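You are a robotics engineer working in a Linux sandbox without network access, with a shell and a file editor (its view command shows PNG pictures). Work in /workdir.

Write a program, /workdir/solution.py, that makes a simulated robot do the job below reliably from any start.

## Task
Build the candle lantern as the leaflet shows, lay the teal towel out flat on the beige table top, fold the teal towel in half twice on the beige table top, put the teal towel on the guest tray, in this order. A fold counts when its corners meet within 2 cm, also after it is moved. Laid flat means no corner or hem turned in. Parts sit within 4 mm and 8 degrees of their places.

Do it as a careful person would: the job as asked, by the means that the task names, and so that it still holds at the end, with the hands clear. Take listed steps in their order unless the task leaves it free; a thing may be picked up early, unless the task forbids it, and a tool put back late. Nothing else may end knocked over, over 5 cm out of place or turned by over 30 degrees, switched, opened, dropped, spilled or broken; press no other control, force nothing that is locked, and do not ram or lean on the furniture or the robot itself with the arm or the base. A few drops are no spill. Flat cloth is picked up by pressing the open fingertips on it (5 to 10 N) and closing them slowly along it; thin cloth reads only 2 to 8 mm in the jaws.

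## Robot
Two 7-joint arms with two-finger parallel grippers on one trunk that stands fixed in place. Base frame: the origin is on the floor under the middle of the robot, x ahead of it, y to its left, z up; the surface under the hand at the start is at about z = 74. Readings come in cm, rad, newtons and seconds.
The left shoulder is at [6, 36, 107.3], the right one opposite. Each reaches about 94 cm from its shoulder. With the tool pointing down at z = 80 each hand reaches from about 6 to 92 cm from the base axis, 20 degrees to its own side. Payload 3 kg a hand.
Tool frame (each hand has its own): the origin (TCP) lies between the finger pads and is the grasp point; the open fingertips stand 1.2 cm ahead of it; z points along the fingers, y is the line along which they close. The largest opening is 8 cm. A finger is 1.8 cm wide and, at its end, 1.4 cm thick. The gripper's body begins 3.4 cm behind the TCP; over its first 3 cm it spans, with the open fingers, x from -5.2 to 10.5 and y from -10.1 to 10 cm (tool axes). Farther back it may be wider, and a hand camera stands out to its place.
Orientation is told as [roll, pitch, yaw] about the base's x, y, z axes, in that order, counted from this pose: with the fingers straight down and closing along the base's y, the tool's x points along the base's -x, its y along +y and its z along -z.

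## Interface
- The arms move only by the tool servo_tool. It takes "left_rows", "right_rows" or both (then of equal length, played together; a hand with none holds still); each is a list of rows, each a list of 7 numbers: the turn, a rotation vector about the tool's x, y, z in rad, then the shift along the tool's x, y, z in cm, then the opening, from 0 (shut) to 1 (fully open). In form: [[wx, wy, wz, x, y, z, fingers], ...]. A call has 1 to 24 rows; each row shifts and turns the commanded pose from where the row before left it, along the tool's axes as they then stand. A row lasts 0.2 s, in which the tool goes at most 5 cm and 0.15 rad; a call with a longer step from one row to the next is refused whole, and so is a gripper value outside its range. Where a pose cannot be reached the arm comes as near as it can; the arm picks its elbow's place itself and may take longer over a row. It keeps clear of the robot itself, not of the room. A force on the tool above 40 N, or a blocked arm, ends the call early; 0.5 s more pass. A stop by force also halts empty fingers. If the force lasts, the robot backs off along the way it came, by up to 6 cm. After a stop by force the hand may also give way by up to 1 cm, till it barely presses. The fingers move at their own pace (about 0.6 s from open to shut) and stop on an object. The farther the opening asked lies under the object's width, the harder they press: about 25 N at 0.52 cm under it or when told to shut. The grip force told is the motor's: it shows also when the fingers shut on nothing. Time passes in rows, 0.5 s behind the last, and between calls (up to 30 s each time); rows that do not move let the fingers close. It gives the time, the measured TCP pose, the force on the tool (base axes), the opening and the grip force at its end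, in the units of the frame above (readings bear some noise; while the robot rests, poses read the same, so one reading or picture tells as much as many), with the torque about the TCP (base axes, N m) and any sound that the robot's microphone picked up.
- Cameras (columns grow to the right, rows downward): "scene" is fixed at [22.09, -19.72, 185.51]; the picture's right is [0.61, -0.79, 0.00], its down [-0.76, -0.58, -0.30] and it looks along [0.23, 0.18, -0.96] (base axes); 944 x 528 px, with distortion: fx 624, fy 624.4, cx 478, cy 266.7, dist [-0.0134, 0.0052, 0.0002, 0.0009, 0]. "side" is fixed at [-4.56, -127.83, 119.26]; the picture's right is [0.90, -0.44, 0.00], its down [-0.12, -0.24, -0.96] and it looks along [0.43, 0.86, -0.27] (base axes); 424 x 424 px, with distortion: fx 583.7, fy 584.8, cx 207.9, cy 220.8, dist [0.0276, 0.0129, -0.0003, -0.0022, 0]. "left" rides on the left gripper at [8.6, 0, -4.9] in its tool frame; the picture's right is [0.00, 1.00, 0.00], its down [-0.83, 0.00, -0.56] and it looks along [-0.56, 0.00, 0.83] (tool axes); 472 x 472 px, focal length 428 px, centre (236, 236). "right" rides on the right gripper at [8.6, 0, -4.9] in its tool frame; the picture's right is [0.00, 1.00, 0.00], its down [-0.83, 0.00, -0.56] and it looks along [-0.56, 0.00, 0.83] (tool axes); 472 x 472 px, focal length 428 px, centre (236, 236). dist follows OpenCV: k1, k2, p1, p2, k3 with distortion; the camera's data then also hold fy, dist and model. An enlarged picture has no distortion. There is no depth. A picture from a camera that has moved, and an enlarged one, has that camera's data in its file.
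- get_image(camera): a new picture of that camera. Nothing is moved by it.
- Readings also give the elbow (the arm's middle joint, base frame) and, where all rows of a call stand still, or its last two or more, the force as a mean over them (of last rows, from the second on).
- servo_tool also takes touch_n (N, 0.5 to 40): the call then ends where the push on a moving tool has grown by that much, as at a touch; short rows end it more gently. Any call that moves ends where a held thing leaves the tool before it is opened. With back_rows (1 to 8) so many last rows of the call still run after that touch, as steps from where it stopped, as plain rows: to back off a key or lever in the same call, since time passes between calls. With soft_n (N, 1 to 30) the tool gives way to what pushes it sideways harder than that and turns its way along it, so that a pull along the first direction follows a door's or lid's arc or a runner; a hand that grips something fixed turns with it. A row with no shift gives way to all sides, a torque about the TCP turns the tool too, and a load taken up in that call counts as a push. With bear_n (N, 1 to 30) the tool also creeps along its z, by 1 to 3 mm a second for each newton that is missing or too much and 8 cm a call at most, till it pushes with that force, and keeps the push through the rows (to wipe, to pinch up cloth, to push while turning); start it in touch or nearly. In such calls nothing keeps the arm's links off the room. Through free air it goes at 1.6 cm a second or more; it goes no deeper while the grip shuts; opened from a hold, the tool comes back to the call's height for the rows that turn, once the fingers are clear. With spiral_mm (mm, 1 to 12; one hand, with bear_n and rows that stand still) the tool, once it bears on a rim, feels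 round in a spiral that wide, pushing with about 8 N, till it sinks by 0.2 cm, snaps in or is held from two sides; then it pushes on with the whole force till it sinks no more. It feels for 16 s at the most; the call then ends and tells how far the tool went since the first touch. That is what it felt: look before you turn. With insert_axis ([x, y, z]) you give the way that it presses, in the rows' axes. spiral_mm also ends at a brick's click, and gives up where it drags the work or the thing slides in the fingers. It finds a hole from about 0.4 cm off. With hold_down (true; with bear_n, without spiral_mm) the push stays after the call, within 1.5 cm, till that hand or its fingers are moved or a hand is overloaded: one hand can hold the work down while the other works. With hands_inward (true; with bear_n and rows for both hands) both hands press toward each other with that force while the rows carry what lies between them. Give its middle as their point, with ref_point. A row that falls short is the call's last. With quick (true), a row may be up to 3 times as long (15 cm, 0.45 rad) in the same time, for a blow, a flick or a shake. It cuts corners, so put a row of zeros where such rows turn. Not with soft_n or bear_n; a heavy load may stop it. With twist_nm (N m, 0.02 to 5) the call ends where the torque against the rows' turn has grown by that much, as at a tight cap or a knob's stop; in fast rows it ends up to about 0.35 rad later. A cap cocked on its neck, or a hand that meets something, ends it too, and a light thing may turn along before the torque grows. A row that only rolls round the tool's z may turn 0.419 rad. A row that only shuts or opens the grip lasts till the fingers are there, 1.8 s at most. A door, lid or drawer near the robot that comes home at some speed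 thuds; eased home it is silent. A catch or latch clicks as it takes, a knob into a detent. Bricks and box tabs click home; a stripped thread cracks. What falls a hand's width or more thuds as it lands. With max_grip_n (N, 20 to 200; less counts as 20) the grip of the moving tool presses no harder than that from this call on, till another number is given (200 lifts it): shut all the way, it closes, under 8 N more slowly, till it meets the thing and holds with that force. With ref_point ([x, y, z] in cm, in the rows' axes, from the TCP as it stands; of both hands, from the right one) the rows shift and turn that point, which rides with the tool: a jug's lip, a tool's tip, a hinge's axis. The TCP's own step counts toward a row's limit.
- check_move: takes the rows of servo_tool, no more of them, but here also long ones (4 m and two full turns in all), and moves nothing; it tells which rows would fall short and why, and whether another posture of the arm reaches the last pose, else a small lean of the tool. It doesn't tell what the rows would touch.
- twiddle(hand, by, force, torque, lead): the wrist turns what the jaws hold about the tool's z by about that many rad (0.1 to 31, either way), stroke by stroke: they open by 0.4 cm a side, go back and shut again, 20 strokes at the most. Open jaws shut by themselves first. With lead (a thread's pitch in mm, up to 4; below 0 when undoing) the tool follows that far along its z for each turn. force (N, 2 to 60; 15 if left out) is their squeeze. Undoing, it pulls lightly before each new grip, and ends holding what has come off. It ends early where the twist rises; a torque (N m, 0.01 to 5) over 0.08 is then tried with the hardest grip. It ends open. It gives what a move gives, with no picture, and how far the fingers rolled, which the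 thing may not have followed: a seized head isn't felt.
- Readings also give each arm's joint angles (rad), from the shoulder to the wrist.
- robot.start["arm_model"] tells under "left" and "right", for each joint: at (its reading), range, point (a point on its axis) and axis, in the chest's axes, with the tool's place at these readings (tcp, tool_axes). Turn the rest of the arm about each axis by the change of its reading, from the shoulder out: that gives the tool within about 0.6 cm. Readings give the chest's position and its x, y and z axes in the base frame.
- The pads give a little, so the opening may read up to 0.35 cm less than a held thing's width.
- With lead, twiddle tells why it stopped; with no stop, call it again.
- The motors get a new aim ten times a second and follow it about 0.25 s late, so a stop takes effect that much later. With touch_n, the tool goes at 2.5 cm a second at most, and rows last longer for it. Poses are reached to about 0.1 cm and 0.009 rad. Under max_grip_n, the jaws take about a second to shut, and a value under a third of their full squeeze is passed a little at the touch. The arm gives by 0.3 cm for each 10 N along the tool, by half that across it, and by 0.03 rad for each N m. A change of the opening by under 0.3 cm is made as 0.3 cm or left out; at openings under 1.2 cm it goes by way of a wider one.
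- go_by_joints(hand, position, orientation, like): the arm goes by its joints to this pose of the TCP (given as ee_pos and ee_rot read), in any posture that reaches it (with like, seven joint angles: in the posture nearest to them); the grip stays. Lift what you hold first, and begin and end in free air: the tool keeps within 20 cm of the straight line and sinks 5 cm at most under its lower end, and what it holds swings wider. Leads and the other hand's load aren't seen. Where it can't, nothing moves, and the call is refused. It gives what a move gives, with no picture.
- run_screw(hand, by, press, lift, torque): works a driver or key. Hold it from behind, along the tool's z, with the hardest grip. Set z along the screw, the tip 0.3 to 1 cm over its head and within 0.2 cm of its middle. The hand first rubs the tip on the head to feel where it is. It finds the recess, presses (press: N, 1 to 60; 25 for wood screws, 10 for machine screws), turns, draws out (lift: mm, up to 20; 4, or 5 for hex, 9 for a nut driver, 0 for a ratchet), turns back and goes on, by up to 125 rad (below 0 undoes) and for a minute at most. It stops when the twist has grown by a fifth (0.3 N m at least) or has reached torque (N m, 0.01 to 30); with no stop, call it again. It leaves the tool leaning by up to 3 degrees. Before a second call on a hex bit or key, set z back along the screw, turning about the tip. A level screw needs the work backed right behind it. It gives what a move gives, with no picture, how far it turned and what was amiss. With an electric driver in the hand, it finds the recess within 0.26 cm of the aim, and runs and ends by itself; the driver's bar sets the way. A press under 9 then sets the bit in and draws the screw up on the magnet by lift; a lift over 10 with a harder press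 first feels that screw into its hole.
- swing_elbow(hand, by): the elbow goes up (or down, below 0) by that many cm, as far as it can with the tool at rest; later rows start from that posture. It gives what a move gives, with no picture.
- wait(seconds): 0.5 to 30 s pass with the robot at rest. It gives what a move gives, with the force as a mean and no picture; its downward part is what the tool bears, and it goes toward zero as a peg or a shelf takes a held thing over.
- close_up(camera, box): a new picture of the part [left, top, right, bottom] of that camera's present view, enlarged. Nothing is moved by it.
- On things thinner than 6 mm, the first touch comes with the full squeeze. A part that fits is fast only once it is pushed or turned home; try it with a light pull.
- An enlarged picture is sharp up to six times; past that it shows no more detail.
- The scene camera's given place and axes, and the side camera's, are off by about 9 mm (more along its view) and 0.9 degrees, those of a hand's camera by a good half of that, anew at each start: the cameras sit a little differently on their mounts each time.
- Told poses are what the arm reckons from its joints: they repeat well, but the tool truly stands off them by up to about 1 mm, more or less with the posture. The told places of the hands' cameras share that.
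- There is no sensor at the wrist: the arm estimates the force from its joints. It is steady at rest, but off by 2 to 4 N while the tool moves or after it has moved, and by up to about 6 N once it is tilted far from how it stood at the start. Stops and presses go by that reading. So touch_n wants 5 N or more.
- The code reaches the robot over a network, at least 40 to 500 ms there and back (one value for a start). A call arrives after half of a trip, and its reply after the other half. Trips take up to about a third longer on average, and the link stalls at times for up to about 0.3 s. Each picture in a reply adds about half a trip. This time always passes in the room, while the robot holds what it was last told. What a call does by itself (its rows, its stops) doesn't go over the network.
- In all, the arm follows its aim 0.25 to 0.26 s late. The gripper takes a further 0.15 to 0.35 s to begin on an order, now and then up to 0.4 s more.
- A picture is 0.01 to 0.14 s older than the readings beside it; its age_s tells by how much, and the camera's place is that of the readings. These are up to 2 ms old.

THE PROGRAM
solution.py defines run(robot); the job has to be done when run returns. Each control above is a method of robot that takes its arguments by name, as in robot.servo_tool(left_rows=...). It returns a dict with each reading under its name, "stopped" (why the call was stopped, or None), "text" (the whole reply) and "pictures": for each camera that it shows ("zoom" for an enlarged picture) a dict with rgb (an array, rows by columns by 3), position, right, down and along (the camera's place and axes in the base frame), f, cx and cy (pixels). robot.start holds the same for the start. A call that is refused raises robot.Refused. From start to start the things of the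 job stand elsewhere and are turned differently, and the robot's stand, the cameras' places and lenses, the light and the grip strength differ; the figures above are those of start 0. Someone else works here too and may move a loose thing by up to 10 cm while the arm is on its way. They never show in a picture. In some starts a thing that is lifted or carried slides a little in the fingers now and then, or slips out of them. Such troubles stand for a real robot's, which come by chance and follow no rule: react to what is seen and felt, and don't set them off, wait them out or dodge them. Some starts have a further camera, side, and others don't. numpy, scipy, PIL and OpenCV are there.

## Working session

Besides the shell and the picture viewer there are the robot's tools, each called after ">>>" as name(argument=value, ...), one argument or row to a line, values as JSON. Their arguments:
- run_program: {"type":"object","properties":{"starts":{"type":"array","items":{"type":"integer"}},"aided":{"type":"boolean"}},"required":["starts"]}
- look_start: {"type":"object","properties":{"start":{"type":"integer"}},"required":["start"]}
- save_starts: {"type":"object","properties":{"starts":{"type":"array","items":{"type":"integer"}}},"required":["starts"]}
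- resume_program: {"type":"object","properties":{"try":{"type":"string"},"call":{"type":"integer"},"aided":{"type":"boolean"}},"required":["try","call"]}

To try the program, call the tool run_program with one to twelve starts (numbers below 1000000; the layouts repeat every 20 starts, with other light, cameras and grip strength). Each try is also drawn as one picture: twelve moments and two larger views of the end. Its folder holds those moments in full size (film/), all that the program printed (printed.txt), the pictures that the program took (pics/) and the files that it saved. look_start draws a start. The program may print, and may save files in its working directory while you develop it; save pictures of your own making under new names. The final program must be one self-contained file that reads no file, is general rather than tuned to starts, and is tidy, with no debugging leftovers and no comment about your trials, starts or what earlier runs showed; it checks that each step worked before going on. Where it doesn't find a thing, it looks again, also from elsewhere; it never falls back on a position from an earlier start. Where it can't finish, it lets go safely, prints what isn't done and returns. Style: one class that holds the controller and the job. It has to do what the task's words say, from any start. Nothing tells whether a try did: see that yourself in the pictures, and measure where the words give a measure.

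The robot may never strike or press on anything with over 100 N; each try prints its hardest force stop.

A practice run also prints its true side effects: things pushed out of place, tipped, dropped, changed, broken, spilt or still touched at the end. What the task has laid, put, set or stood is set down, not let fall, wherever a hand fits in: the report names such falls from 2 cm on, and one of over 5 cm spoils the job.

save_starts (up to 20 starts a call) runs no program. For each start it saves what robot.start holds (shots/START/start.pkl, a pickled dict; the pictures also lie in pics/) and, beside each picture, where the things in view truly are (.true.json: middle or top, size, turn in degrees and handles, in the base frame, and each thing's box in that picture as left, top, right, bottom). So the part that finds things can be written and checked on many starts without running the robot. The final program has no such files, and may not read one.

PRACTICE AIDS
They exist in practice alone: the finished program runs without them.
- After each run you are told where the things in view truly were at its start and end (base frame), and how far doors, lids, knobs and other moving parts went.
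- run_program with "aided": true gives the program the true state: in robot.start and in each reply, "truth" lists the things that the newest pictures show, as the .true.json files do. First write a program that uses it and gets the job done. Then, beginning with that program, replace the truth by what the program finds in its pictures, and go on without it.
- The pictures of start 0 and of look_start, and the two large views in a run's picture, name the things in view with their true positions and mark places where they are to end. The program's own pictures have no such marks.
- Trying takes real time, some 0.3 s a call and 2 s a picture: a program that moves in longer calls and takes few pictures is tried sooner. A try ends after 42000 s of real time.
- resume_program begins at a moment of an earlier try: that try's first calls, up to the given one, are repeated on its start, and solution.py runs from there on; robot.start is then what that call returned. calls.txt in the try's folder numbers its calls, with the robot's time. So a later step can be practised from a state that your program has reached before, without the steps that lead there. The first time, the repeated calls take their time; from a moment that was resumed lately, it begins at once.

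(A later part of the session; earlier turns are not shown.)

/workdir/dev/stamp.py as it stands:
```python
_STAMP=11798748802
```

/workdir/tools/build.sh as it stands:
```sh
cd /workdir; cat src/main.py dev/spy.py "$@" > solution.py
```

```bash
cd /workdir && sed -n 700,1145p src/main.py
```

```text
        if not towel:
            raise RuntimeError("the towel was not found")
        return towel

    def pinch(self, grips, opening, layers=1, start=5.3, outward=None):
        """Presses the open fingertips on the cloth and closes them slowly along it; grips maps each hand
        to a spot and its axes. Returns the hands that came up empty.

        With outward, the spot is that of the inner fingertip, which stays there while the outer one,
        set lower, comes from beyond the hem and so takes all the layers.
        """
        def pose(hand, gap, height):
            spot, axes = grips[hand]
            point = above(spot, height)
            if outward is not None:
                sign = np.sign(axes[:2, 1] @ outward)
                axes = tilted(axes, sign * axes[:2, 1], min(0.25, 0.3 * layers / gap) if layers > 1 else 0.08)
                point += sign * axes[:, 1] * gap / 2
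            return on_tips(point, axes, gap)

        self.move({hand: [pose(hand, opening, start + 3), pose(hand, opening, start)] for hand in grips}, 3)
        if any(np.linalg.norm(self.at(hand) - pose(hand, opening, start)[0]) > 1 for hand in grips):
            raise RuntimeError("the towel lies out of reach")
        resting = np.mean([self.state[hand + "_wrist_force"][2] for hand in grips])
        self.move({hand: [pose(hand, opening, 0.3 * layers + (0.1 if outward is None else -0.2))] for hand in grips},
                  0.5, touch_n=8)
        gaps = [opening] * 2 + list(np.arange(opening, 0.7 + 0.45 * layers, -0.36))
        while gaps:
            steps = {}
            for hand in grips:
                height = self.at(hand)[2] - pose(hand, gaps[0], 0)[0][2]
                steps[hand] = [pose(hand, gap, height) for gap in gaps] + [(*pose(hand, gaps[-1] - 0.4, height)[:2], 0)] * 2
            if not self.play(steps, bear_n=10 + float(np.clip(resting - 0.5, -1.5, 2.5))):
                break
            gaps = [gap for gap in gaps[1:] if gap < max(map(self.gap, grips)) - 0.1]
        else:
            self.fingers(grips, [0, 0])
        for hand in grips:
            self.held[hand] = "towel"
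        goals = {hand: [(self.at(hand) + (0, 0, 2.0),)] for hand in grips}
        try:
            self.move(goals, 1.5)
        except RuntimeError:
            self.move(goals, 1.5)
        missed = [hand for hand in grips if self.gap(hand) < 0.15]
        for hand in missed:
            self.held[hand] = None
        return missed

    def check_hold(self, hands, least=0.1):
        if any(self.gap(hand) < least for hand in hands):
            raise RuntimeError("the towel slipped out of the fingers")

    def release(self, hands, opening=4.0, still=None):
        """Opens the fingers slowly; with still, the finger that lies that way stays where it is."""
        steps = {}
        for hand in hands:
            position, axes = self.pose[hand]
            shift = 0 if still is None else -axes[:, 1] * np.sign(axes[:2, 1] @ still) / 2
            steps[hand] = [(position + shift * (gap - self.gap(hand)) + (0, 0, 0.03 * row), axes, gap)
                           for row, gap in enumerate(np.linspace(self.gap(hand) + 0.8, opening, 7), 1)]
            self.held[hand] = None
        self.play(steps)

    def turn_out(self, way, opening):
        """Lets go of a hem that has curled back, and sweeps it over with the trailing fingers."""
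        self.release(HANDS, opening, way)
        sweep = ((opening / 2 + 0.5, 0.1), (opening / 2 + 3.7, 2.3), (opening / 2 + 3.7, 8))
        self.move({hand: [(self.at(hand) + (*(ahead * way), up), tilted(self.pose[hand][1], -way, 0.1)) for ahead, up in sweep]
                   for hand in HANDS}, 2)

    # ------------------------------------------------------------------ laying the towel flat

    def tip_grip(self, hand, tip, closing, inset=3.2, turn=0.0):
        """Where and how to pinch a tip, the fingers closing about along the given direction."""
        xy = tip.point + inset * tip.inward
        yaws = {}
        for flip, (skew, cost) in itertools.product((-1, 1), ((0, 0), (-0.4, 1), (0.4, 1), (-0.8, 2), (0.8, 2), (1.57, 3))):
            yaw = wrap(heading(closing) + flip * math.pi / 2 + skew)
            later = SIDE[hand] * wrap(yaw + turn)
            yaws[yaw] = cost + 0.5 * abs(later + 0.6) + 3 * max(0, later - 1.4, -2.2 - later)
        stance = self.stance(hand, above(xy, 1.6), yaws)
        stance.xy = xy
        return stance

    def take_tip(self, hand, tip, crosswise=False):
        """Pinches a tip of the towel after a closer look; returns the way the cloth ran from it."""
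        for attempt in range(4):
            grip = self.tip_grip(hand, tip, across(tip.inward) if crosswise else tip.inward)
            self.travel({hand: (above(tip.point + 2 * tip.inward, 16), grip.axes, OPEN)})
            towel = self.find_towel(self.look(hand))
            tips = [seen for seen in (towel.tips if towel else []) if np.linalg.norm(seen.point - tip.point) < 4 + attempt]
            if tips:
                tip = min(tips, key=lambda seen: np.linalg.norm(seen.point - tip.point) + seen.angle / 30)
            elif not towel or np.linalg.norm(towel.points - tip.point - 3 * tip.inward, axis=1).min() > 1:
                break
            grip = self.tip_grip(hand, tip, across(tip.inward) if crosswise else tip.inward, 3.2 + 0.6 * attempt)
            if not self.pinch({hand: (grip.xy, grip.axes)}, 6.0 if attempt or crosswise else 5.0):
                return wrap(heading(tip.inward) - grip.yaw)
            crosswise = not crosswise
        raise RuntimeError("a tip of the towel could not be pinched")

    def stretch(self, span, yaws):
        """Lifts the towel with both hands and draws it taut; returns how far apart the hands are."""
        bench = self.bench
        x = max(bench.near + 23, 53)
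        self.move({hand: [(above(self.at(hand), max(12, self.at(hand)[2] - TABLE)),),
                          (above((x, bench.middle + SIDE[hand] * span / 2), 34), attitude(yaws[hand]))]
                   for hand in HANDS})
        for _ in range(3):
            self.check_hold(HANDS)
            self.move({hand: [(above((x, bench.middle + SIDE[hand] * 27), 34),)] for hand in HANDS}, 0.5, touch_n=5)
            span = self.at("left")[1] - self.at("right")[1]
            if span > 53 or self.state["right_wrist_force"][1] - self.state["left_wrist_force"][1] > 4:
                break
        self.check_hold(HANDS)
        return span

    def spread(self, span, yaws, length, margin):
        """Lays the towel, which hangs so long from both hands, on the bench from the far side to the near.
        Its hem meets the table in motion, so that it trails out. margin is the cloth in the fingers."""
        bench = self.bench
        end = bench.near + margin
        run = min(length + 8, bench.far + 0.3 - end)

        def path(hand, points):
            y = bench.middle + SIDE[hand] * span / 2
            axes = self.stance(hand, above((end, y), 2.4), {yaws[hand]: 0}).axes
            return [(above((end + back, y), height), axes) for back, height in points]

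        self.move({hand: path(hand, [(run, length + 1.2)]) for hand in HANDS}, 3)
        self.note(self.robot.wait(seconds=1.5))
        self.check_hold(HANDS)
        curve = [(run - 3, length + 0.2), (run - 11, length - 2.7), (0.42 * run, 0.6 * length), (3.5, 4.4), (0, 2.4)]
        self.move({hand: path(hand, curve) for hand in HANDS}, 4.8)

    def trail(self, hand):
        """Hangs the towel from one hand and draws its end along the table; returns the tip of that end."""
        free, side = OTHER[hand], SIDE[hand]
        x, y = max(self.near + 18, 47), self.bench.middle
        for top, low in ((58, 22), (34, 9)):
            self.park(free)
            self.move({hand: [(above((x, y - side * 8), top), attitude(0, -0.04 * low))]})
            self.note(self.robot.wait(seconds=0.5))
            self.move({hand: [(above((x, y + side * 6), (top + low) / 2), attitude(0, -0.027 * low)),
                              (above((x, y + side * 27), low), attitude())],
                       free: [(), self.viewpoint(above((x, y - side * 6), 0), 40, 0.3)]})
            self.check_hold([hand])
            tail = self.find_towel(self.look(free))
            tip = min(tail.tips, key=lambda tip: side * tip.point[1], default=None) if tail else None
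            if tip and side * (tip.point[1] - y) < 5:
                return tip
        raise RuntimeError("the towel's hanging end was not found")

    def spread_by_diagonal(self, towel, skip):
        """Hangs the towel by a tip and takes the tip that hangs lowest, till both are opposite corners.

        A square tip is likely a true corner. So are those that trailed when the towel was last laid, and
        of a folded towel the near left one; of a heap, one toward the right hand is preferred. skip passes
        over tips that were tried in vain.
        """
        folded = towel.area > 0.85 * towel.box.length * towel.box.width
        liking = vec(-0.2, 0.2) if folded else vec(0.12, 0) if towel.area > 450 else vec(0.03, -0.06)

        def hand_for(tip):
            return "left" if tip.point[1] > self.bench.middle + 4 else "right"

        def cost(tip):
            return abs(tip.angle - 105) / 25 + self.tip_grip(hand_for(tip), tip, tip.inward).cost - liking @ tip.point

        tip = sorted(towel.tips, key=cost)[skip % len(towel.tips)]
        hand = hand_for(tip)
        self.park(OTHER[hand])
        runs = {hand: self.take_tip(hand, tip)}
        self.rise([hand], 6)
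        for hangs in range(1, 5):
            free, side = OTHER[hand], SIDE[hand]
            if self.held[free]:
                self.move({hand: [(self.at(hand) + (0, 0, 6),)], free: [(self.at(free) + (0, side * 6, -8),)]}, 3)
                self.release([free], 5.0)
                self.move({free: [(self.at(free) + (0, -side * 8, 6),)]})
            runs[free] = self.take_tip(free, self.trail(hand), crosswise=True)
            yaws = {key: float(np.clip(wrap(-SIDE[key] * math.pi / 2 - runs[key]), -1.5, 1.5)) for key in HANDS}
            span = self.stretch(np.linalg.norm(self.at("left") - self.at("right")), yaws)
            if span > (47, 45, 40, 0)[hangs - 1]:
                break
            hand = free
        self.spread(span - 4, yaws, 25.5, 5.0)
        self.release(HANDS)
        self.rise(HANDS, 8)

    def square_tips(self, towel):
        """For each corner of the towel's rectangle, nearest first, the square tip that lies in it, or None."""
        box = towel.box
        corners = [box.middle + a * box.length / 2 * box.axis + b * box.width / 2 * across(box.axis)
                   for a in (-1, 1) for b in (-1, 1)]
        return [next((tip for tip in towel.tips if tip.angle < 131 and np.linalg.norm(tip.point - corner) < 3), None)
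                for corner in sorted(corners, key=lambda corner: corner[0])]

    def long_edge(self, towel):
        """A long edge to lift the towel by, with a grip for each end; or None.

        That is the near edge if it lies clean. Else it is the farthest one that shows from end to end,
        for one that runs under other cloth would wrap the towel round itself.
        """
        pairs, way = itertools.combinations(towel.tips, 2), 1
        near_tips = self.square_tips(towel)[:2]
        if all(near_tips) and towel.area > 0.9 * TOWEL.length * TOWEL.width and towel.box.width > TOWEL.width - 0.3:
            pairs, way = [near_tips], -1
        choices = []
        for pair in pairs:
            right, left = sorted(pair, key=lambda tip: tip.point[1])
            edge = left.point - right.point
            misfit, outward = np.linalg.norm(edge) - TOWEL.length, -way * unit(across(edge))
            behind = np.sum((towel.points - left.point) @ outward < 0) * CELL ** 2
            if edge[1] < 25 or not -7 < misfit < 2.5 or behind < 200 or min(left.angle, right.angle) > 135:
                continue
            score = self.hem_score(towel.view, right.point, left.point)
            if score > 0.66:
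                tips, turn = {"left": left, "right": right}, math.pi / 2 - heading(edge)
                grips = {hand: self.tip_grip(hand, tips[hand], outward, turn=turn) for hand in HANDS}
                cost = abs(misfit) / 2 - 8 * score + sum(max(0, tip.angle - 112) / 15 - 0.2 * tip.point[0] for tip in pair)
                choices.append(Record(cost=cost, tips=tips, grips=grips, turn=turn, outward=outward))
        return min(choices, key=lambda choice: choice.cost, default=None)

    def spread_by_edge(self, edge):
        missed, margin = HANDS, 3.6
        self.travel({hand: (above(grip.xy, 15), grip.axes, 5.0) for hand, grip in edge.grips.items()})
        for extra in (0, 0.9, 1.8):
            spots = {hand: edge.grips[hand].xy + extra * edge.tips[hand].inward for hand in missed}
            if extra:
                missed = self.pinch({hand: (spots[hand], edge.grips[hand].axes) for hand in missed}, 5.0 + extra / 2, start=3.3)
            else:
                missed = self.pinch({hand: (spots[hand] - 0.3 * edge.tips[hand].inward - 1.5 * edge.outward, edge.grips[hand].axes)
                                     for hand in missed}, 4.4, 1, 3.3, edge.outward)
            if not missed:
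                break
        else:
            raise RuntimeError("a corner of the towel could not be pinched")
        yaws = {hand: wrap(grip.yaw + edge.turn) for hand, grip in edge.grips.items()}
        span = self.stretch(min(np.linalg.norm(self.at("left") - self.at("right")), 36), yaws)
        self.spread(span - (1.2 if span < 45 else 4), yaws, TOWEL.width + 1.7 - margin, margin)
        if edge.outward[0] > 0:
            self.turn_out(vec(-1, 0), 2.4)
        else:
            self.release(HANDS, 6.0, vec(1, 0))
            self.rise(HANDS, 8)

    def lies_flat(self, towel):
        """Whether the outline is that of the whole towel, with four square corners, all on the table."""
        return (all(self.square_tips(towel)) and towel.area > 0.962 * TOWEL.length * TOWEL.width
                and abs(towel.box.axis[1]) > 0.85 and towel.points[:, 0].min() > self.near - 0.6)

    def flatten(self):
        """Spreads the towel till it lies flat; returns its outline."""
        lifts = setbacks = 0
        for _ in range(24):
            try:
                towel = self.look_at_towel()
                if self.lies_flat(towel):
                    return towel
                edge = self.long_edge(towel) if lifts < 6 and setbacks < 2 else None
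                lifts = lifts + 1 if edge else 0
                if edge:
                    self.spread_by_edge(edge)
                else:
                    self.spread_by_diagonal(towel, setbacks)
                setbacks = 0
            except RuntimeError as trouble:
                print(f"Setback: {trouble}")
                setbacks += 1
                self.let_go()
        raise RuntimeError("the towel could not be laid flat")

    # ------------------------------------------------------------------ folding the towel

    @staticmethod
    def leftward(towel):
        """The axis of the towel's rectangle that points most to the left."""
        axis = max((towel.box.axis, across(towel.box.axis)), key=lambda axis: abs(axis[1]))
        return axis * np.sign(axis[1])

    @staticmethod
    def crossing(towel, axis, along):
        """The two ends of a cut across the towel, so far along an axis from its middle; the right one first."""
        lengthwise, crosswise = ((towel.points - towel.box.middle) @ np.c_[axis, across(axis)]).T
        cut = crosswise[np.abs(lengthwise - along) < 1]
        if not len(cut):
            raise RuntimeError("the towel's outline has a gap")
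        return towel.box.middle + along * axis + np.outer(np.percentile(cut, (0.5, 99.5)), across(axis))

    def check_fold(self, towel, length, width):
        if not (-2 < towel.box.length - length < 3.5 and -1.5 < towel.box.width - width < 3
                and towel.area > 0.85 * towel.box.length * towel.box.width):
            raise RuntimeError(f"the folded towel measures {towel.box.length:.1f} by {towel.box.width:.1f} cm")

    def first_fold(self, towel):
        """Lifts the towel by its short midline, so that it hangs double, and lays it down to the right.

        The next fold will push the inner layer out by its own thickness. To share that between both
        pairs of corners, the wrists lean apart here, which sets the upper layer a little nearer.
        """
        outward, reach = -across(self.leftward(towel)), TOWEL.width / 2 - 3.2
        x = max(self.near + 16.5, 42.5, min(self.bench.far - 21.5, 54))
        y = max(self.tray.middle[1] + 28.5, -13, 36 - math.sqrt(max(0, 77 ** 2 - (x + reach - 6) ** 2)))
        spots = {hand: self.crossing(towel, outward, SIDE[hand] * reach).mean(0) + 0.3 * across(outward) for hand in HANDS}
        lean = max((0.05, 0.15, 0.25), key=lambda pitch: pitch - self.strain("left", above(spots["left"] + (1, -3), 2), attitude(0, pitch)))
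        pitches, rolls = {"left": lean, "right": lean - 0.35}, {"left": TUNE.far, "right": -TUNE.near}
        grips = {hand: (spots[hand], attitude(heading(outward) + TUNE.psi, pitches[hand])) for hand in HANDS}

        def paths(points):
            return {hand: [(above((x + SIDE[hand] * reach, y + back), height),
                            tilted(attitude(TUNE.psi, pitches[hand]), vec(0, 1), np.clip(rolls[hand], -most, most)))
                           for back, height, most in points] for hand in HANDS}

        self.travel({hand: (above(xy, 18) + (0, 6 * SIDE[hand], 0), axes, 6.0) for hand, (xy, axes) in grips.items()})
        if self.pinch(grips, 6.0, start=2.0):
            raise RuntimeError("the towel's midline could not be pinched")
        self.move(paths([(towel.box.middle[1] - y, 12, 0), (towel.box.middle[1] - y + 2, 25, 0.5), (26, 24, 1.2)]), 3)
        self.note(self.robot.wait(seconds=1.5))
        self.check_hold(HANDS)
        self.move(paths([(23, 22.5, 1.2), (15, 19.7, 1.2), (10, 13.3, 1.0), (5, 7.5, 0.7), (2, 4.6, 0.35), (0, 3, 0.2)]), 4.8)
        self.release(HANDS)
        self.rise(HANDS, 8)
        half = self.look_at_towel(vec(x + 2, y + 10), 50)
        self.check_fold(half, TOWEL.width, TOWEL.length / 2)
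        return half

    def second_fold(self, half):
        """Takes both layers at the far edge and turns them over, kept taut, onto the near edge."""
        axis = self.leftward(half)
        edge = np.array([self.crossing(half, axis, along)[0] for along in np.linspace(-5, 8, 6)])
        axis = unit(vec(np.polyfit(edge[:, 1], edge[:, 0], 1)[0], 1))
        outward, grips, hems = -across(axis), {}, {}
        for hand in HANDS:
            along = (half.box.middle - edge.mean(0)) @ axis + SIDE[hand] * (half.box.width / 2 - (4.0 if hand == "left" else 3.2))
            spot = edge.mean(0) + along * axis
            grips[hand] = spot - TUNE.margin * outward, attitude(heading(outward) - SIDE[hand] * math.pi / 2, -0.25)
            hems[hand] = spot - TOWEL.width * outward
        self.travel({hand: (above(xy, 16), axes, TUNE.margin + 0.8) for hand, (xy, axes) in grips.items()})
        self.pinch(grips, TUNE.margin + 0.8, 2, 2.8, outward)
        self.check_hold(HANDS, 0.45)
        first, paths = TOWEL.width - TUNE.margin + 0.4, {}
        for hand in HANDS:
            last = TUNE.end + TUNE.margin - 4.6 + TUNE.extra * (hand == "right")
            arc = [((1 + math.cos(angle)) / 2, 1.2 + (TUNE.apex - 1.2) * math.sin(angle))
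                   for angle in np.linspace(0.4, 2.8, 8)] + [(0, 2.8)]
            paths[hand] = [on_tips(above(hems[hand] + (last + (first - last) * share) * outward + (1 - share) * TUNE.drift * axis,
                                         height), grips[hand][1]) for share, height in arc]
        self.move(paths, 2.8)
        self.check_hold(HANDS, 0.3)
        self.turn_out(-outward, TUNE.gape)
        packet = self.look_at_towel((hems["left"] + hems["right"]) / 2 + 7 * outward, 42)
        self.check_fold(packet, TOWEL.length / 2, TOWEL.width / 2)
        return packet

    def put_on_tray(self, packet):
        """Takes the folded towel by its last fold and draws it, fold first, over the rim into the tray."""
        axis, side = self.leftward(packet), across(self.tray.axis)
        outward, yaw = -across(axis), heading(axis)
        spot = self.crossing(packet, axis, 0.3)[0] - 5.5 * outward
        self.travel({"right": (above(spot, 16), attitude(yaw), 6.3)})
        self.pinch({"right": (spot, attitude(yaw))}, 6.3, 4, 4.0, outward)
        self.check_hold(["right"], 0.7)
        start, square = self.at("right")[:2], heading(self.tray.axis)
        bay = self.tray.middle + TRAY.bay * self.tray.axis
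        turn = [(start + (4, -3), 5, yaw - 0.4, 0.1), (start + (5, -9), 5, yaw - 1, 0.2), (start + (4, -15), 5.5, square, 0.25)]
        enter = [(bay + back * side, height, square, lean)
                 for back, height, lean in ((21, 6, 0.3), (17, 8.5, 0.5), (3, 8.5, 0.5), (-1.5, 7.5, 0.5), (-2.4, 5, 0))]
        self.move({"right": [(above(xy, height), tilted(attitude(yaw), across(vec(math.cos(yaw), math.sin(yaw))), lean))
                             for xy, height, yaw, lean in turn + enter]}, 1.8)
        self.check_hold(["right"], 0.5)
        self.move({"right": [(above(self.at("right"), 3.4),)]}, 0.5, touch_n=6)
        self.release(["right"], 6.5, side)
        self.rise(["right"], 8, 2)
        packet = self.look_at_towel(bay, 42)
        self.check_fold(packet, TOWEL.length / 2, TOWEL.width / 2)
        if np.any(np.abs((packet.points - bay) @ np.c_[self.tray.axis, side]).max(0) > vec(*TRAY.bay_size) / 2 + 1.5):
            raise RuntimeError("the towel does not lie within the tray")

    def serve_towel(self):
        for _ in range(4):
            towel = self.flatten()
            try:
                self.put_on_tray(self.second_fold(self.first_fold(towel)))
                return
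            except RuntimeError as trouble:
                print(f"Setback: {trouble}")
                self.let_go()
        raise RuntimeError("the towel could not be folded and laid on the tray")

    # ------------------------------------------------------------------ the job

    def lay_down(self, hand):
        """Lays whatever a hand holds on a free part of the table."""
        if self.held[hand] in PARTS:
            self.set_down(hand, self.free_spot([hand]), math.asin(self.pose[hand][1][2, 0]))
            return
        x, y = max(self.near + 14, 46), self.bench.middle
        self.travel({hand: (above((x, y - 6 * SIDE[hand]), 26), attitude())})
        self.move({hand: [(above((x, y + 12 * SIDE[hand]), 9),)]}, 3)
        self.move({hand: [(above(self.at(hand), 4),)]}, 0.5, touch_n=8)
        self.release([hand])

    def let_go(self):
        """Sets down whatever the hands still hold and takes them clear."""
        for hand in HANDS:
            if self.gap(hand) < 0.1:
                if self.held[hand] in PARTS:
                    self.last_seen[self.held[hand]] = self.at(hand)
                self.held[hand] = None
        if all(self.held.values()):
            self.held["left"] = None
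        for hand in sorted(HANDS, key=lambda hand: bool(self.held[hand])):
            for _ in range(3):
                try:
                    if self.held[hand]:
                        self.lay_down(hand)
                    if self.gap(hand) < OPEN - 2:
                        self.fingers([hand], [min(OPEN, self.gap(hand) + 3)])
                    self.park(hand)
                    break
                except (RuntimeError, self.robot.Refused) as trouble:
                    print(f"Setback: {trouble}")

    def run(self):
        steps = [("the lantern", self.build_lantern), ("the towel", self.serve_towel)]
        while steps:
            try:
                steps[0][1]()
                steps.pop(0)
            except (RuntimeError, self.robot.Refused) as trouble:
                print(f"Not done: {' and '.join(name for name, _ in steps)} ({trouble}).")
                self.let_go()
                return
        self.park("right")
        print("Done: the lantern is built and the folded towel lies on the tray.")


def run(robot):
    Job(robot).run()
```

```bash
cd /workdir && cat dev/spy.py dev/b2.py tools/go.sh
```

```text
# ---------------- development logging ----------------
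import sys as _sys, pickle as _pickle, traceback as _tb, time as _time
_CAP=620
def _f(x,n=2):
    if isinstance(x,(float,np.floating)): return f'{x:.{n}f}'
    if isinstance(x,np.ndarray): return '['+' '.join(_f(float(v),n) for v in x.ravel())+']' if x.size<=8 else '#'
    if isinstance(x,Record):
        if hasattr(x,'picture'): return f'v{x.n}'
        if hasattr(x,'area'): return f'towel(area {x.area:.0f} {x.box.length:.1f}x{x.box.width:.1f} at {_f(x.box.middle,1)} ax {_f(x.box.axis)} {"" if x.whole else "CUT "}tips '+' '.join(f'{_f(t.point,0)}{t.angle:.0f}' for t in x.tips[:7])+')'
        return '('+' '.join(f'{k}={_f(v,n)}' for k,v in vars(x).items() if k not in('axes','grips','tips','view'))+')'
    if isinstance(x,dict): return '{'+' '.join(f'{str(k)[:3]}:{_f(v,n)}' for k,v in x.items())+'}'
    if isinstance(x,(list,tuple)): return '('+' '.join(_f(v,n) for v in x[:8])+')'
    return str(x)
class _Spy:
    def __init__(s,r):
        s.r=r; s.start=r.start; s.Refused=r.Refused; s.truth={}; s.n=0; s.calls=0; s.take(r.start); s.stack=[]; s.job=None; s.arm=open('arm.txt','w')
    def take(s,x):
        for t in x.get('truth') or []: s.truth[t['name']+('_top' if 'top' in t else '')]=t
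    def __getattr__(s,name):
        def call(**k):
            if s.job.state['t']>_CAP: raise TimeoutError('cap')
            s.calls+=1; x=getattr(s.r,name)(**k); s.take(x)
            if 'left_elbow' in x: print(s.calls,x['t'],s.stack[-1:],*[x[h+q] for h in HANDS for q in('_ee_pos','_elbow','_wrist_force','_finger_gap')],x['left_joint angles'],file=s.arm,flush=True)
            if name=='get_image':
                s.n+=1; p=dict(x['pictures'][k['camera']]); tag=s.stack[-2] if len(s.stack)>1 else 'x'
                _pickle.dump((p,x.get('truth'),{**{a:b for a,b in s.job.state.items() if a not in('pictures','truth','arm_model')},'hand':k['camera'],'mount':dict(s.job.mount),'wood':dict(s.job.wood)}),open(f'p{s.n:03d}_{tag}_{k["camera"][0]}.pkl','wb'))
            elif x.get('stopped') and 'as was asked' not in x['stopped']: print(f'   !! #{s.calls} {x["stopped"][:110]}')
            return x
        return call
def _tw(spy):
    t=spy.truth.get('teal towel',{}); K=np.array(t.get('own_corners') or [])
    if not len(K): return ''
    return ' '.join(_f(k-[0,0,74],1) for k in K)+f" open {t.get('lies_open')}"
def _wrap(name,truth=None,pose=False):
    fn=getattr(Job,name)
    def w(self,*a,**k):
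        spy=self.robot; spy.stack.append(name); out='?'
        try:
            r=fn(self,*a,**k); out=_f(r); 
            if name=='look': r.n=spy.n
            return r
        except RuntimeError as e: out='RAISED '+str(e)[:60]; raise
        finally:
            spy.stack.pop()
            if name!='look':
                st=self.state; ex=truth(self,spy,*a) if truth else ''
                if pose: ex+=' | '+' '.join(f"{h[0].upper()}{_f(np.array(st[h+'_ee_pos']),1)} g{st[h+'_finger_gap']} f{_f(np.array(st[h+'_wrist_force']),0)}" for h in HANDS if self.at(h)[2]<110 or self.held[h])
                print(f"{st['t']:.0f}s #{spy.calls} {' '*len(spy.stack)}{name} {' '.join(_f(x,1) for x in a if isinstance(x,(str,float)) or hasattr(x,'picture'))} -> {out} {ex}",flush=True)
    setattr(Job,name,w)
_N={'cup':'brass candle cup','candle':'votive candle','chimney':'amber glass chimney'}
def _tp(spy,n):
    t=spy.truth.get(_N.get(n,n)); return f"T{t['centre']} tilt {t.get('tilt')} yaw {t.get('yaw')}" if t else ''
_fl=Job.look
def _look(self,hand):
    spy=self.robot; spy.stack.append('look'); v=_fl(self,hand); spy.stack.pop(); v.n=spy.n; return v
Job.look=_look
_wrap('find_tray',lambda j,s:_f(j.tray)+_tp(s,'guest tray'))
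_wrap('find_edges',lambda j,s,v:f"near {j.near:.1f} wall {j.wall:.1f} T{s.truth.get('beige table top_top',{}).get('top')}")
_wrap('find_leaflet',lambda j,s,*v:_f(j.leaflet)+_tp(s,'leaflet'))
_wrap('find_parts',lambda j,s,n,v:' '.join(_tp(s,k).split(' tilt')[0] for k in n))
_wrap('calibrate',lambda j,s,h,*a:_f(j.mount[h],3))
_wrap('foot_offset'); _wrap('sight_ring'); _wrap('search'); _wrap('free_spot'); _wrap('part_views'); _wrap('survey')
_wrap('pick',lambda j,s,h,n:_tp(s,n),True); _wrap('set_down',None,True); _wrap('insert',lambda j,s,n,b:_tp(s,n)+_tp(s,'guest tray'),True)
_wrap('look_at_towel',lambda j,s,*a:f'v{s.n} T '+_tw(s)); _wrap('pinch',lambda j,s,*a:_tw(s),True); _wrap('take_tip'); _wrap('stretch',None,True); _wrap('spread',lambda j,s,*a:_tw(s),True); _wrap('turn_out',lambda j,s,*a:_tw(s),True); _wrap('release',lambda j,s,*a:_tw(s),True); _wrap('raise_elbow',lambda j,s:str(j.state['left_elbow']))
for _n in('trail','long_edge','lies_flat','spread_by_diagonal','spread_by_edge','first_fold','second_fold','put_on_tray','let_go','seated'): _wrap(_n)
_fg=Job.fingers
def _fingers(self,hands,op,**o):
    p=self.at('right').copy(); r=_fg(self,hands,op,**o)
    if 'spiral_mm' in o: print('   SPIRAL from',_f(p),'by',_f(self.at('right')-p))
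    return r
Job.fingers=_fingers
_mv=Job.move
def _move(self,paths,*a,**o):
    r=_mv(self,paths,*a,**o)
    for h,p in paths.items():
        g=[w[0] for w in p if len(w) and w[0] is not None]
        if g and 'touch_n' not in o and np.linalg.norm(g[-1]-self.at(h))>1: print('   SHORT',h,self.robot.stack[-1:],_f(g[-1],1),_f(self.at(h),1),self.state[h+'_joint angles'])
    if self.state['left_elbow'][1]>(self.wall or 60)-9: print('   ELBOW',self.state['left_elbow'])
    return r
Job.move=_move
_LAY={61.33:0,64.05:1,62.8:2,56.39:3,51.23:4,55.45:5,56.58:6,61.77:7,47.97:8,50.57:9,60.44:10,56.5:11,63.5:12,52.71:13,64.25:14,55.01:15,53.52:16,52.31:17,56.28:18,60.8:19}
def _layout(j): return _LAY.get(j.robot.start['left_ee_pos'][0],-1)
def _job(j): j.run()
def run(robot):
    out=_sys.stdout; _sys.stdout=open('log.txt','w'); spy=_Spy(robot); j=spy.job=Job(spy); t0=_time.time()
    try: _job(j)
    except Exception: _tb.print_exc(file=_sys.stdout)
    print('END',j.state['t'],'real',int(_time.time()-t0)); _sys.stdout.close(); _sys.stdout=out
import os, random, json
_CAP=660
_R=random.Random(os.urandom(8))
_O=[0,1,2,3]
def _K(j): return np.array(j.robot.truth.get('teal towel',{}).get('own_corners',np.zeros((4,3))))-[0,0,74]
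def _L(j): return _K(j)[_O]
def _rec(j,tag,**k): print('DATA',json.dumps(dict(tag=tag,t=j.state['t'],v=j.robot.n,K=_K(j).round(2).tolist(),O=[int(o) for o in _O],top=round(j.robot.truth['teal towel'].get('top_z',74)-74,2),**k)),flush=True)
def _draw(R): TUNE.__dict__.update(psi=R.uniform(-.2,-.08),near=R.uniform(.5,.75),far=R.uniform(-.3,.1),margin=4.6,end=R.uniform(4.3,5.1),apex=R.uniform(10,10.8),gape=R.choice([3.2,3.2,4.2]),extra=R.uniform(.5,2.5),drift=0.)
def _stroke(j,name,xy,shift,height,hand='right'):
    xy=np.array(xy[:2],float); shift=vec(*shift); st=j.stance(hand,above(xy,2),{0:0},(0,-.12,-.25)); ax=st.axes; h=height+.9*abs(math.sin(st.pitch))
    P=lambda p,z:on_tips(above(p,z),ax,0)
    far=np.linalg.norm(j.at(hand)[:2]-xy)>14 or j.at(hand)[2]>90
    if far: j.travel({hand:P(xy,8)})
    j.move({hand:[P(xy,6.),P(xy,h+1.3)]},3)
    hit=j.move({hand:[P(xy,h)]},.45,touch_n=9); z=j.at(hand)[2]-74-1.2*math.cos(st.pitch)-.9*abs(math.sin(st.pitch)); f0=j.state[hand+'_wrist_force']
    if hit: h=j.at(hand)[2]-74-1.2*math.cos(st.pitch)-.1
    A=_L(j); j.move({hand:[P(xy+shift,h)]},.6); f1=j.state[hand+'_wrist_force']; B=_L(j)
    j.move({hand:[P(xy+shift,h+1),P(xy+shift,6)]},2.2)
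    _rec(j,'stroke',name=name,xy=xy.round(2).tolist(),shift=shift.round(2).tolist(),h=height,z=round(z,2),hit=hit,f0=f0,f1=f1,pitch=st.pitch,A=A.round(2).tolist(),B=B.round(2).tolist())
_st=_stroke
def _stroke(j,*a):
    try: _st(j,*a)
    except RuntimeError as e:
        print('STROKE FAILED',a[0],e)
        try: j.rise(['right'],5)
        except RuntimeError: pass
def _snap(j,xy,views):
    for h,p,y in views:
        pose=j.viewpoint(above(xy,1),h,p,y)
        if j.strain('right',*pose[:2])<1: j.travel({'right':pose}); j.robot.stack.append('snap'); j.look('right'); j.robot.stack.pop()
def _half(j,half):
    R=_R; L0=_L(j); ax=j.leftward(half); out=-across(ax)
    sp={e:j.crossing(half,out,s*11.5)[0] for e,s in(('n',-1),('f',1))}
    for i in range(8):
        L=_L(j); n,f=(L[1]-L[0])[:2],(L[2]-L[3])[:2]; ex=-1.2-(n[0]+f[0])/2; ey={'n':-.5-n[1],'f':-.1-f[1]}; C={'n':L[1,:2],'f':L[2,:2]}; I={'n':1,'f':-1}; opts=[]
        if abs(ex)>.35:
            s=np.sign(ex); e,o=('f','n') if s<0 else('n','f'); a=min(abs(ex)+.4,2)
            opts+=[('side',C[e]+(-s*(.9+1.2),-2.5),(s*(1.2+a),0),R.choice([.62,.72,.82]))]*3
            opts+=[('dragx',C[o]+(-s*2.5,-2.5),(s*(a+.5),0),R.choice([.85,1.0,1.1,1.2]))]*2
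        for e in 'nf':
            if abs(ey[e])>.5:
                s=np.sign(ey[e]); a=min(abs(ey[e])+.5,2.2); d=(L-L0)[0 if e=='n' else 3,:2]
                opts+=[('roll'+e,sp[e]+d+(0,2.2 if s<0 else 1.0),(0,s*(a+1)),R.choice([1.25,1.5,1.75]))]*2
                opts+=[('dragy'+e,C[e]+(I[e]*3,-3),(0,s*(a+.5)),R.choice([.85,1.0,1.1,1.2]))]
                if s<0: opts+=[('hem'+e,C[e]+(I[e]*3,1.4+1.4),(0,-1.4-a),R.choice([.62,.72,.82]))]*2
        if not opts: break
        _stroke(j,*R.choice(opts))
def _packet(j,p):
    R=_R; ax=j.leftward(p); out=-across(ax); L0=_L(j); nose=j.crossing(p,ax,7.5)[0]; spine=j.crossing(p,out,-3.5)[0]
    names=['drag','drag','drag','inx','iny','nose','spine','iron','hard']; R.shuffle(names)
    for nm in names:
        L=_L(j); d=(L-L0)[0,:2]; w=unit((L[2]-L[3])[:2]); top=j.robot.truth['teal towel'].get('top_z',78)-74
        if nm=='drag': _stroke(j,nm,L[3,:2]+R.choice([(2.5,-2.5),(2.5,-2.5),(5,-4)]),R.choice([2*w,2*w,(0,2),(-2,0)]),R.choice([2.1,2.25,2.4]))
        if nm=='hard': _stroke(j,nm,L[3,:2]+(2.5,-2.5),2*w,1.7)
        if nm=='inx': _stroke(j,nm,L[2,:2]+(-2.1,-2),(1.2+1.3,0),R.choice([.7,1.0,1.25]))
        if nm=='iny': _stroke(j,nm,L[2,:2]+(2.5,2.6),(0,-1.2-1.3),R.choice([.7,1.0,1.25]))
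        if nm=='nose': _stroke(j,nm,nose+d+(-1.5,0),R.choice([(-2.5,0),(-2,1.5)]),R.choice([2.3,2.7]))
        if nm=='spine': _stroke(j,nm,spine+d+(0,1.5),(0,2.5),R.choice([2.4,2.8]))
        if nm=='iron': _stroke(j,nm,nose+d+(-1.5,1),(0,-.3),1.7)
def _job(j):
    global _CAP
    j.build_lantern(); _CAP=j.state['t']+330
    _draw(_R); towel=j.flatten(); K=_K(j); o=np.argsort(K[:,1]); b=sorted(o[:2],key=lambda i:K[i,0]); t=sorted(o[2:],key=lambda i:K[i,0]); _O[:]=[b[0],t[0],t[1],b[1]]
    _rec(j,'flat',**{k:round(v,2) for k,v in vars(TUNE).items()}); _CAP=j.state['t']+260
    try: half=j.first_fold(towel)
    finally: _rec(j,'half')
    _snap(j,_L(j)[1,:2],[(20,.55,0)])
    _half(j,half); half=j.look_at_towel(_L(j)[:,:2].mean(0)-(0,11),50); _rec(j,'half2')
    try: p=j.second_fold(half)
    finally: _rec(j,'packet')
    _snap(j,_L(j)[:,:2].mean(0),[(20,.58,0),(15,-.1,.8)])
    _packet(j,p); _snap(j,_L(j)[:,:2].mean(0),[(20,.58,0)]); _rec(j,'packet2')
# go.sh "layout stage" files... : mock, then build with a fresh stamp
cd /workdir; M=$1; shift
echo "_STAMP=$(date +%s)" > dev/stamp.py; sh tools/build.sh dev/stamp.py "$@" && python3 tools/mock.py $M; grep -A12 Traceback /tmp/mock/log.txt; tail -2 /tmp/mock/log.txt | cut -c1-160
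echo "_STAMP=1$(date +%s)" > dev/stamp.py; sh tools/build.sh dev/stamp.py "$@"
```

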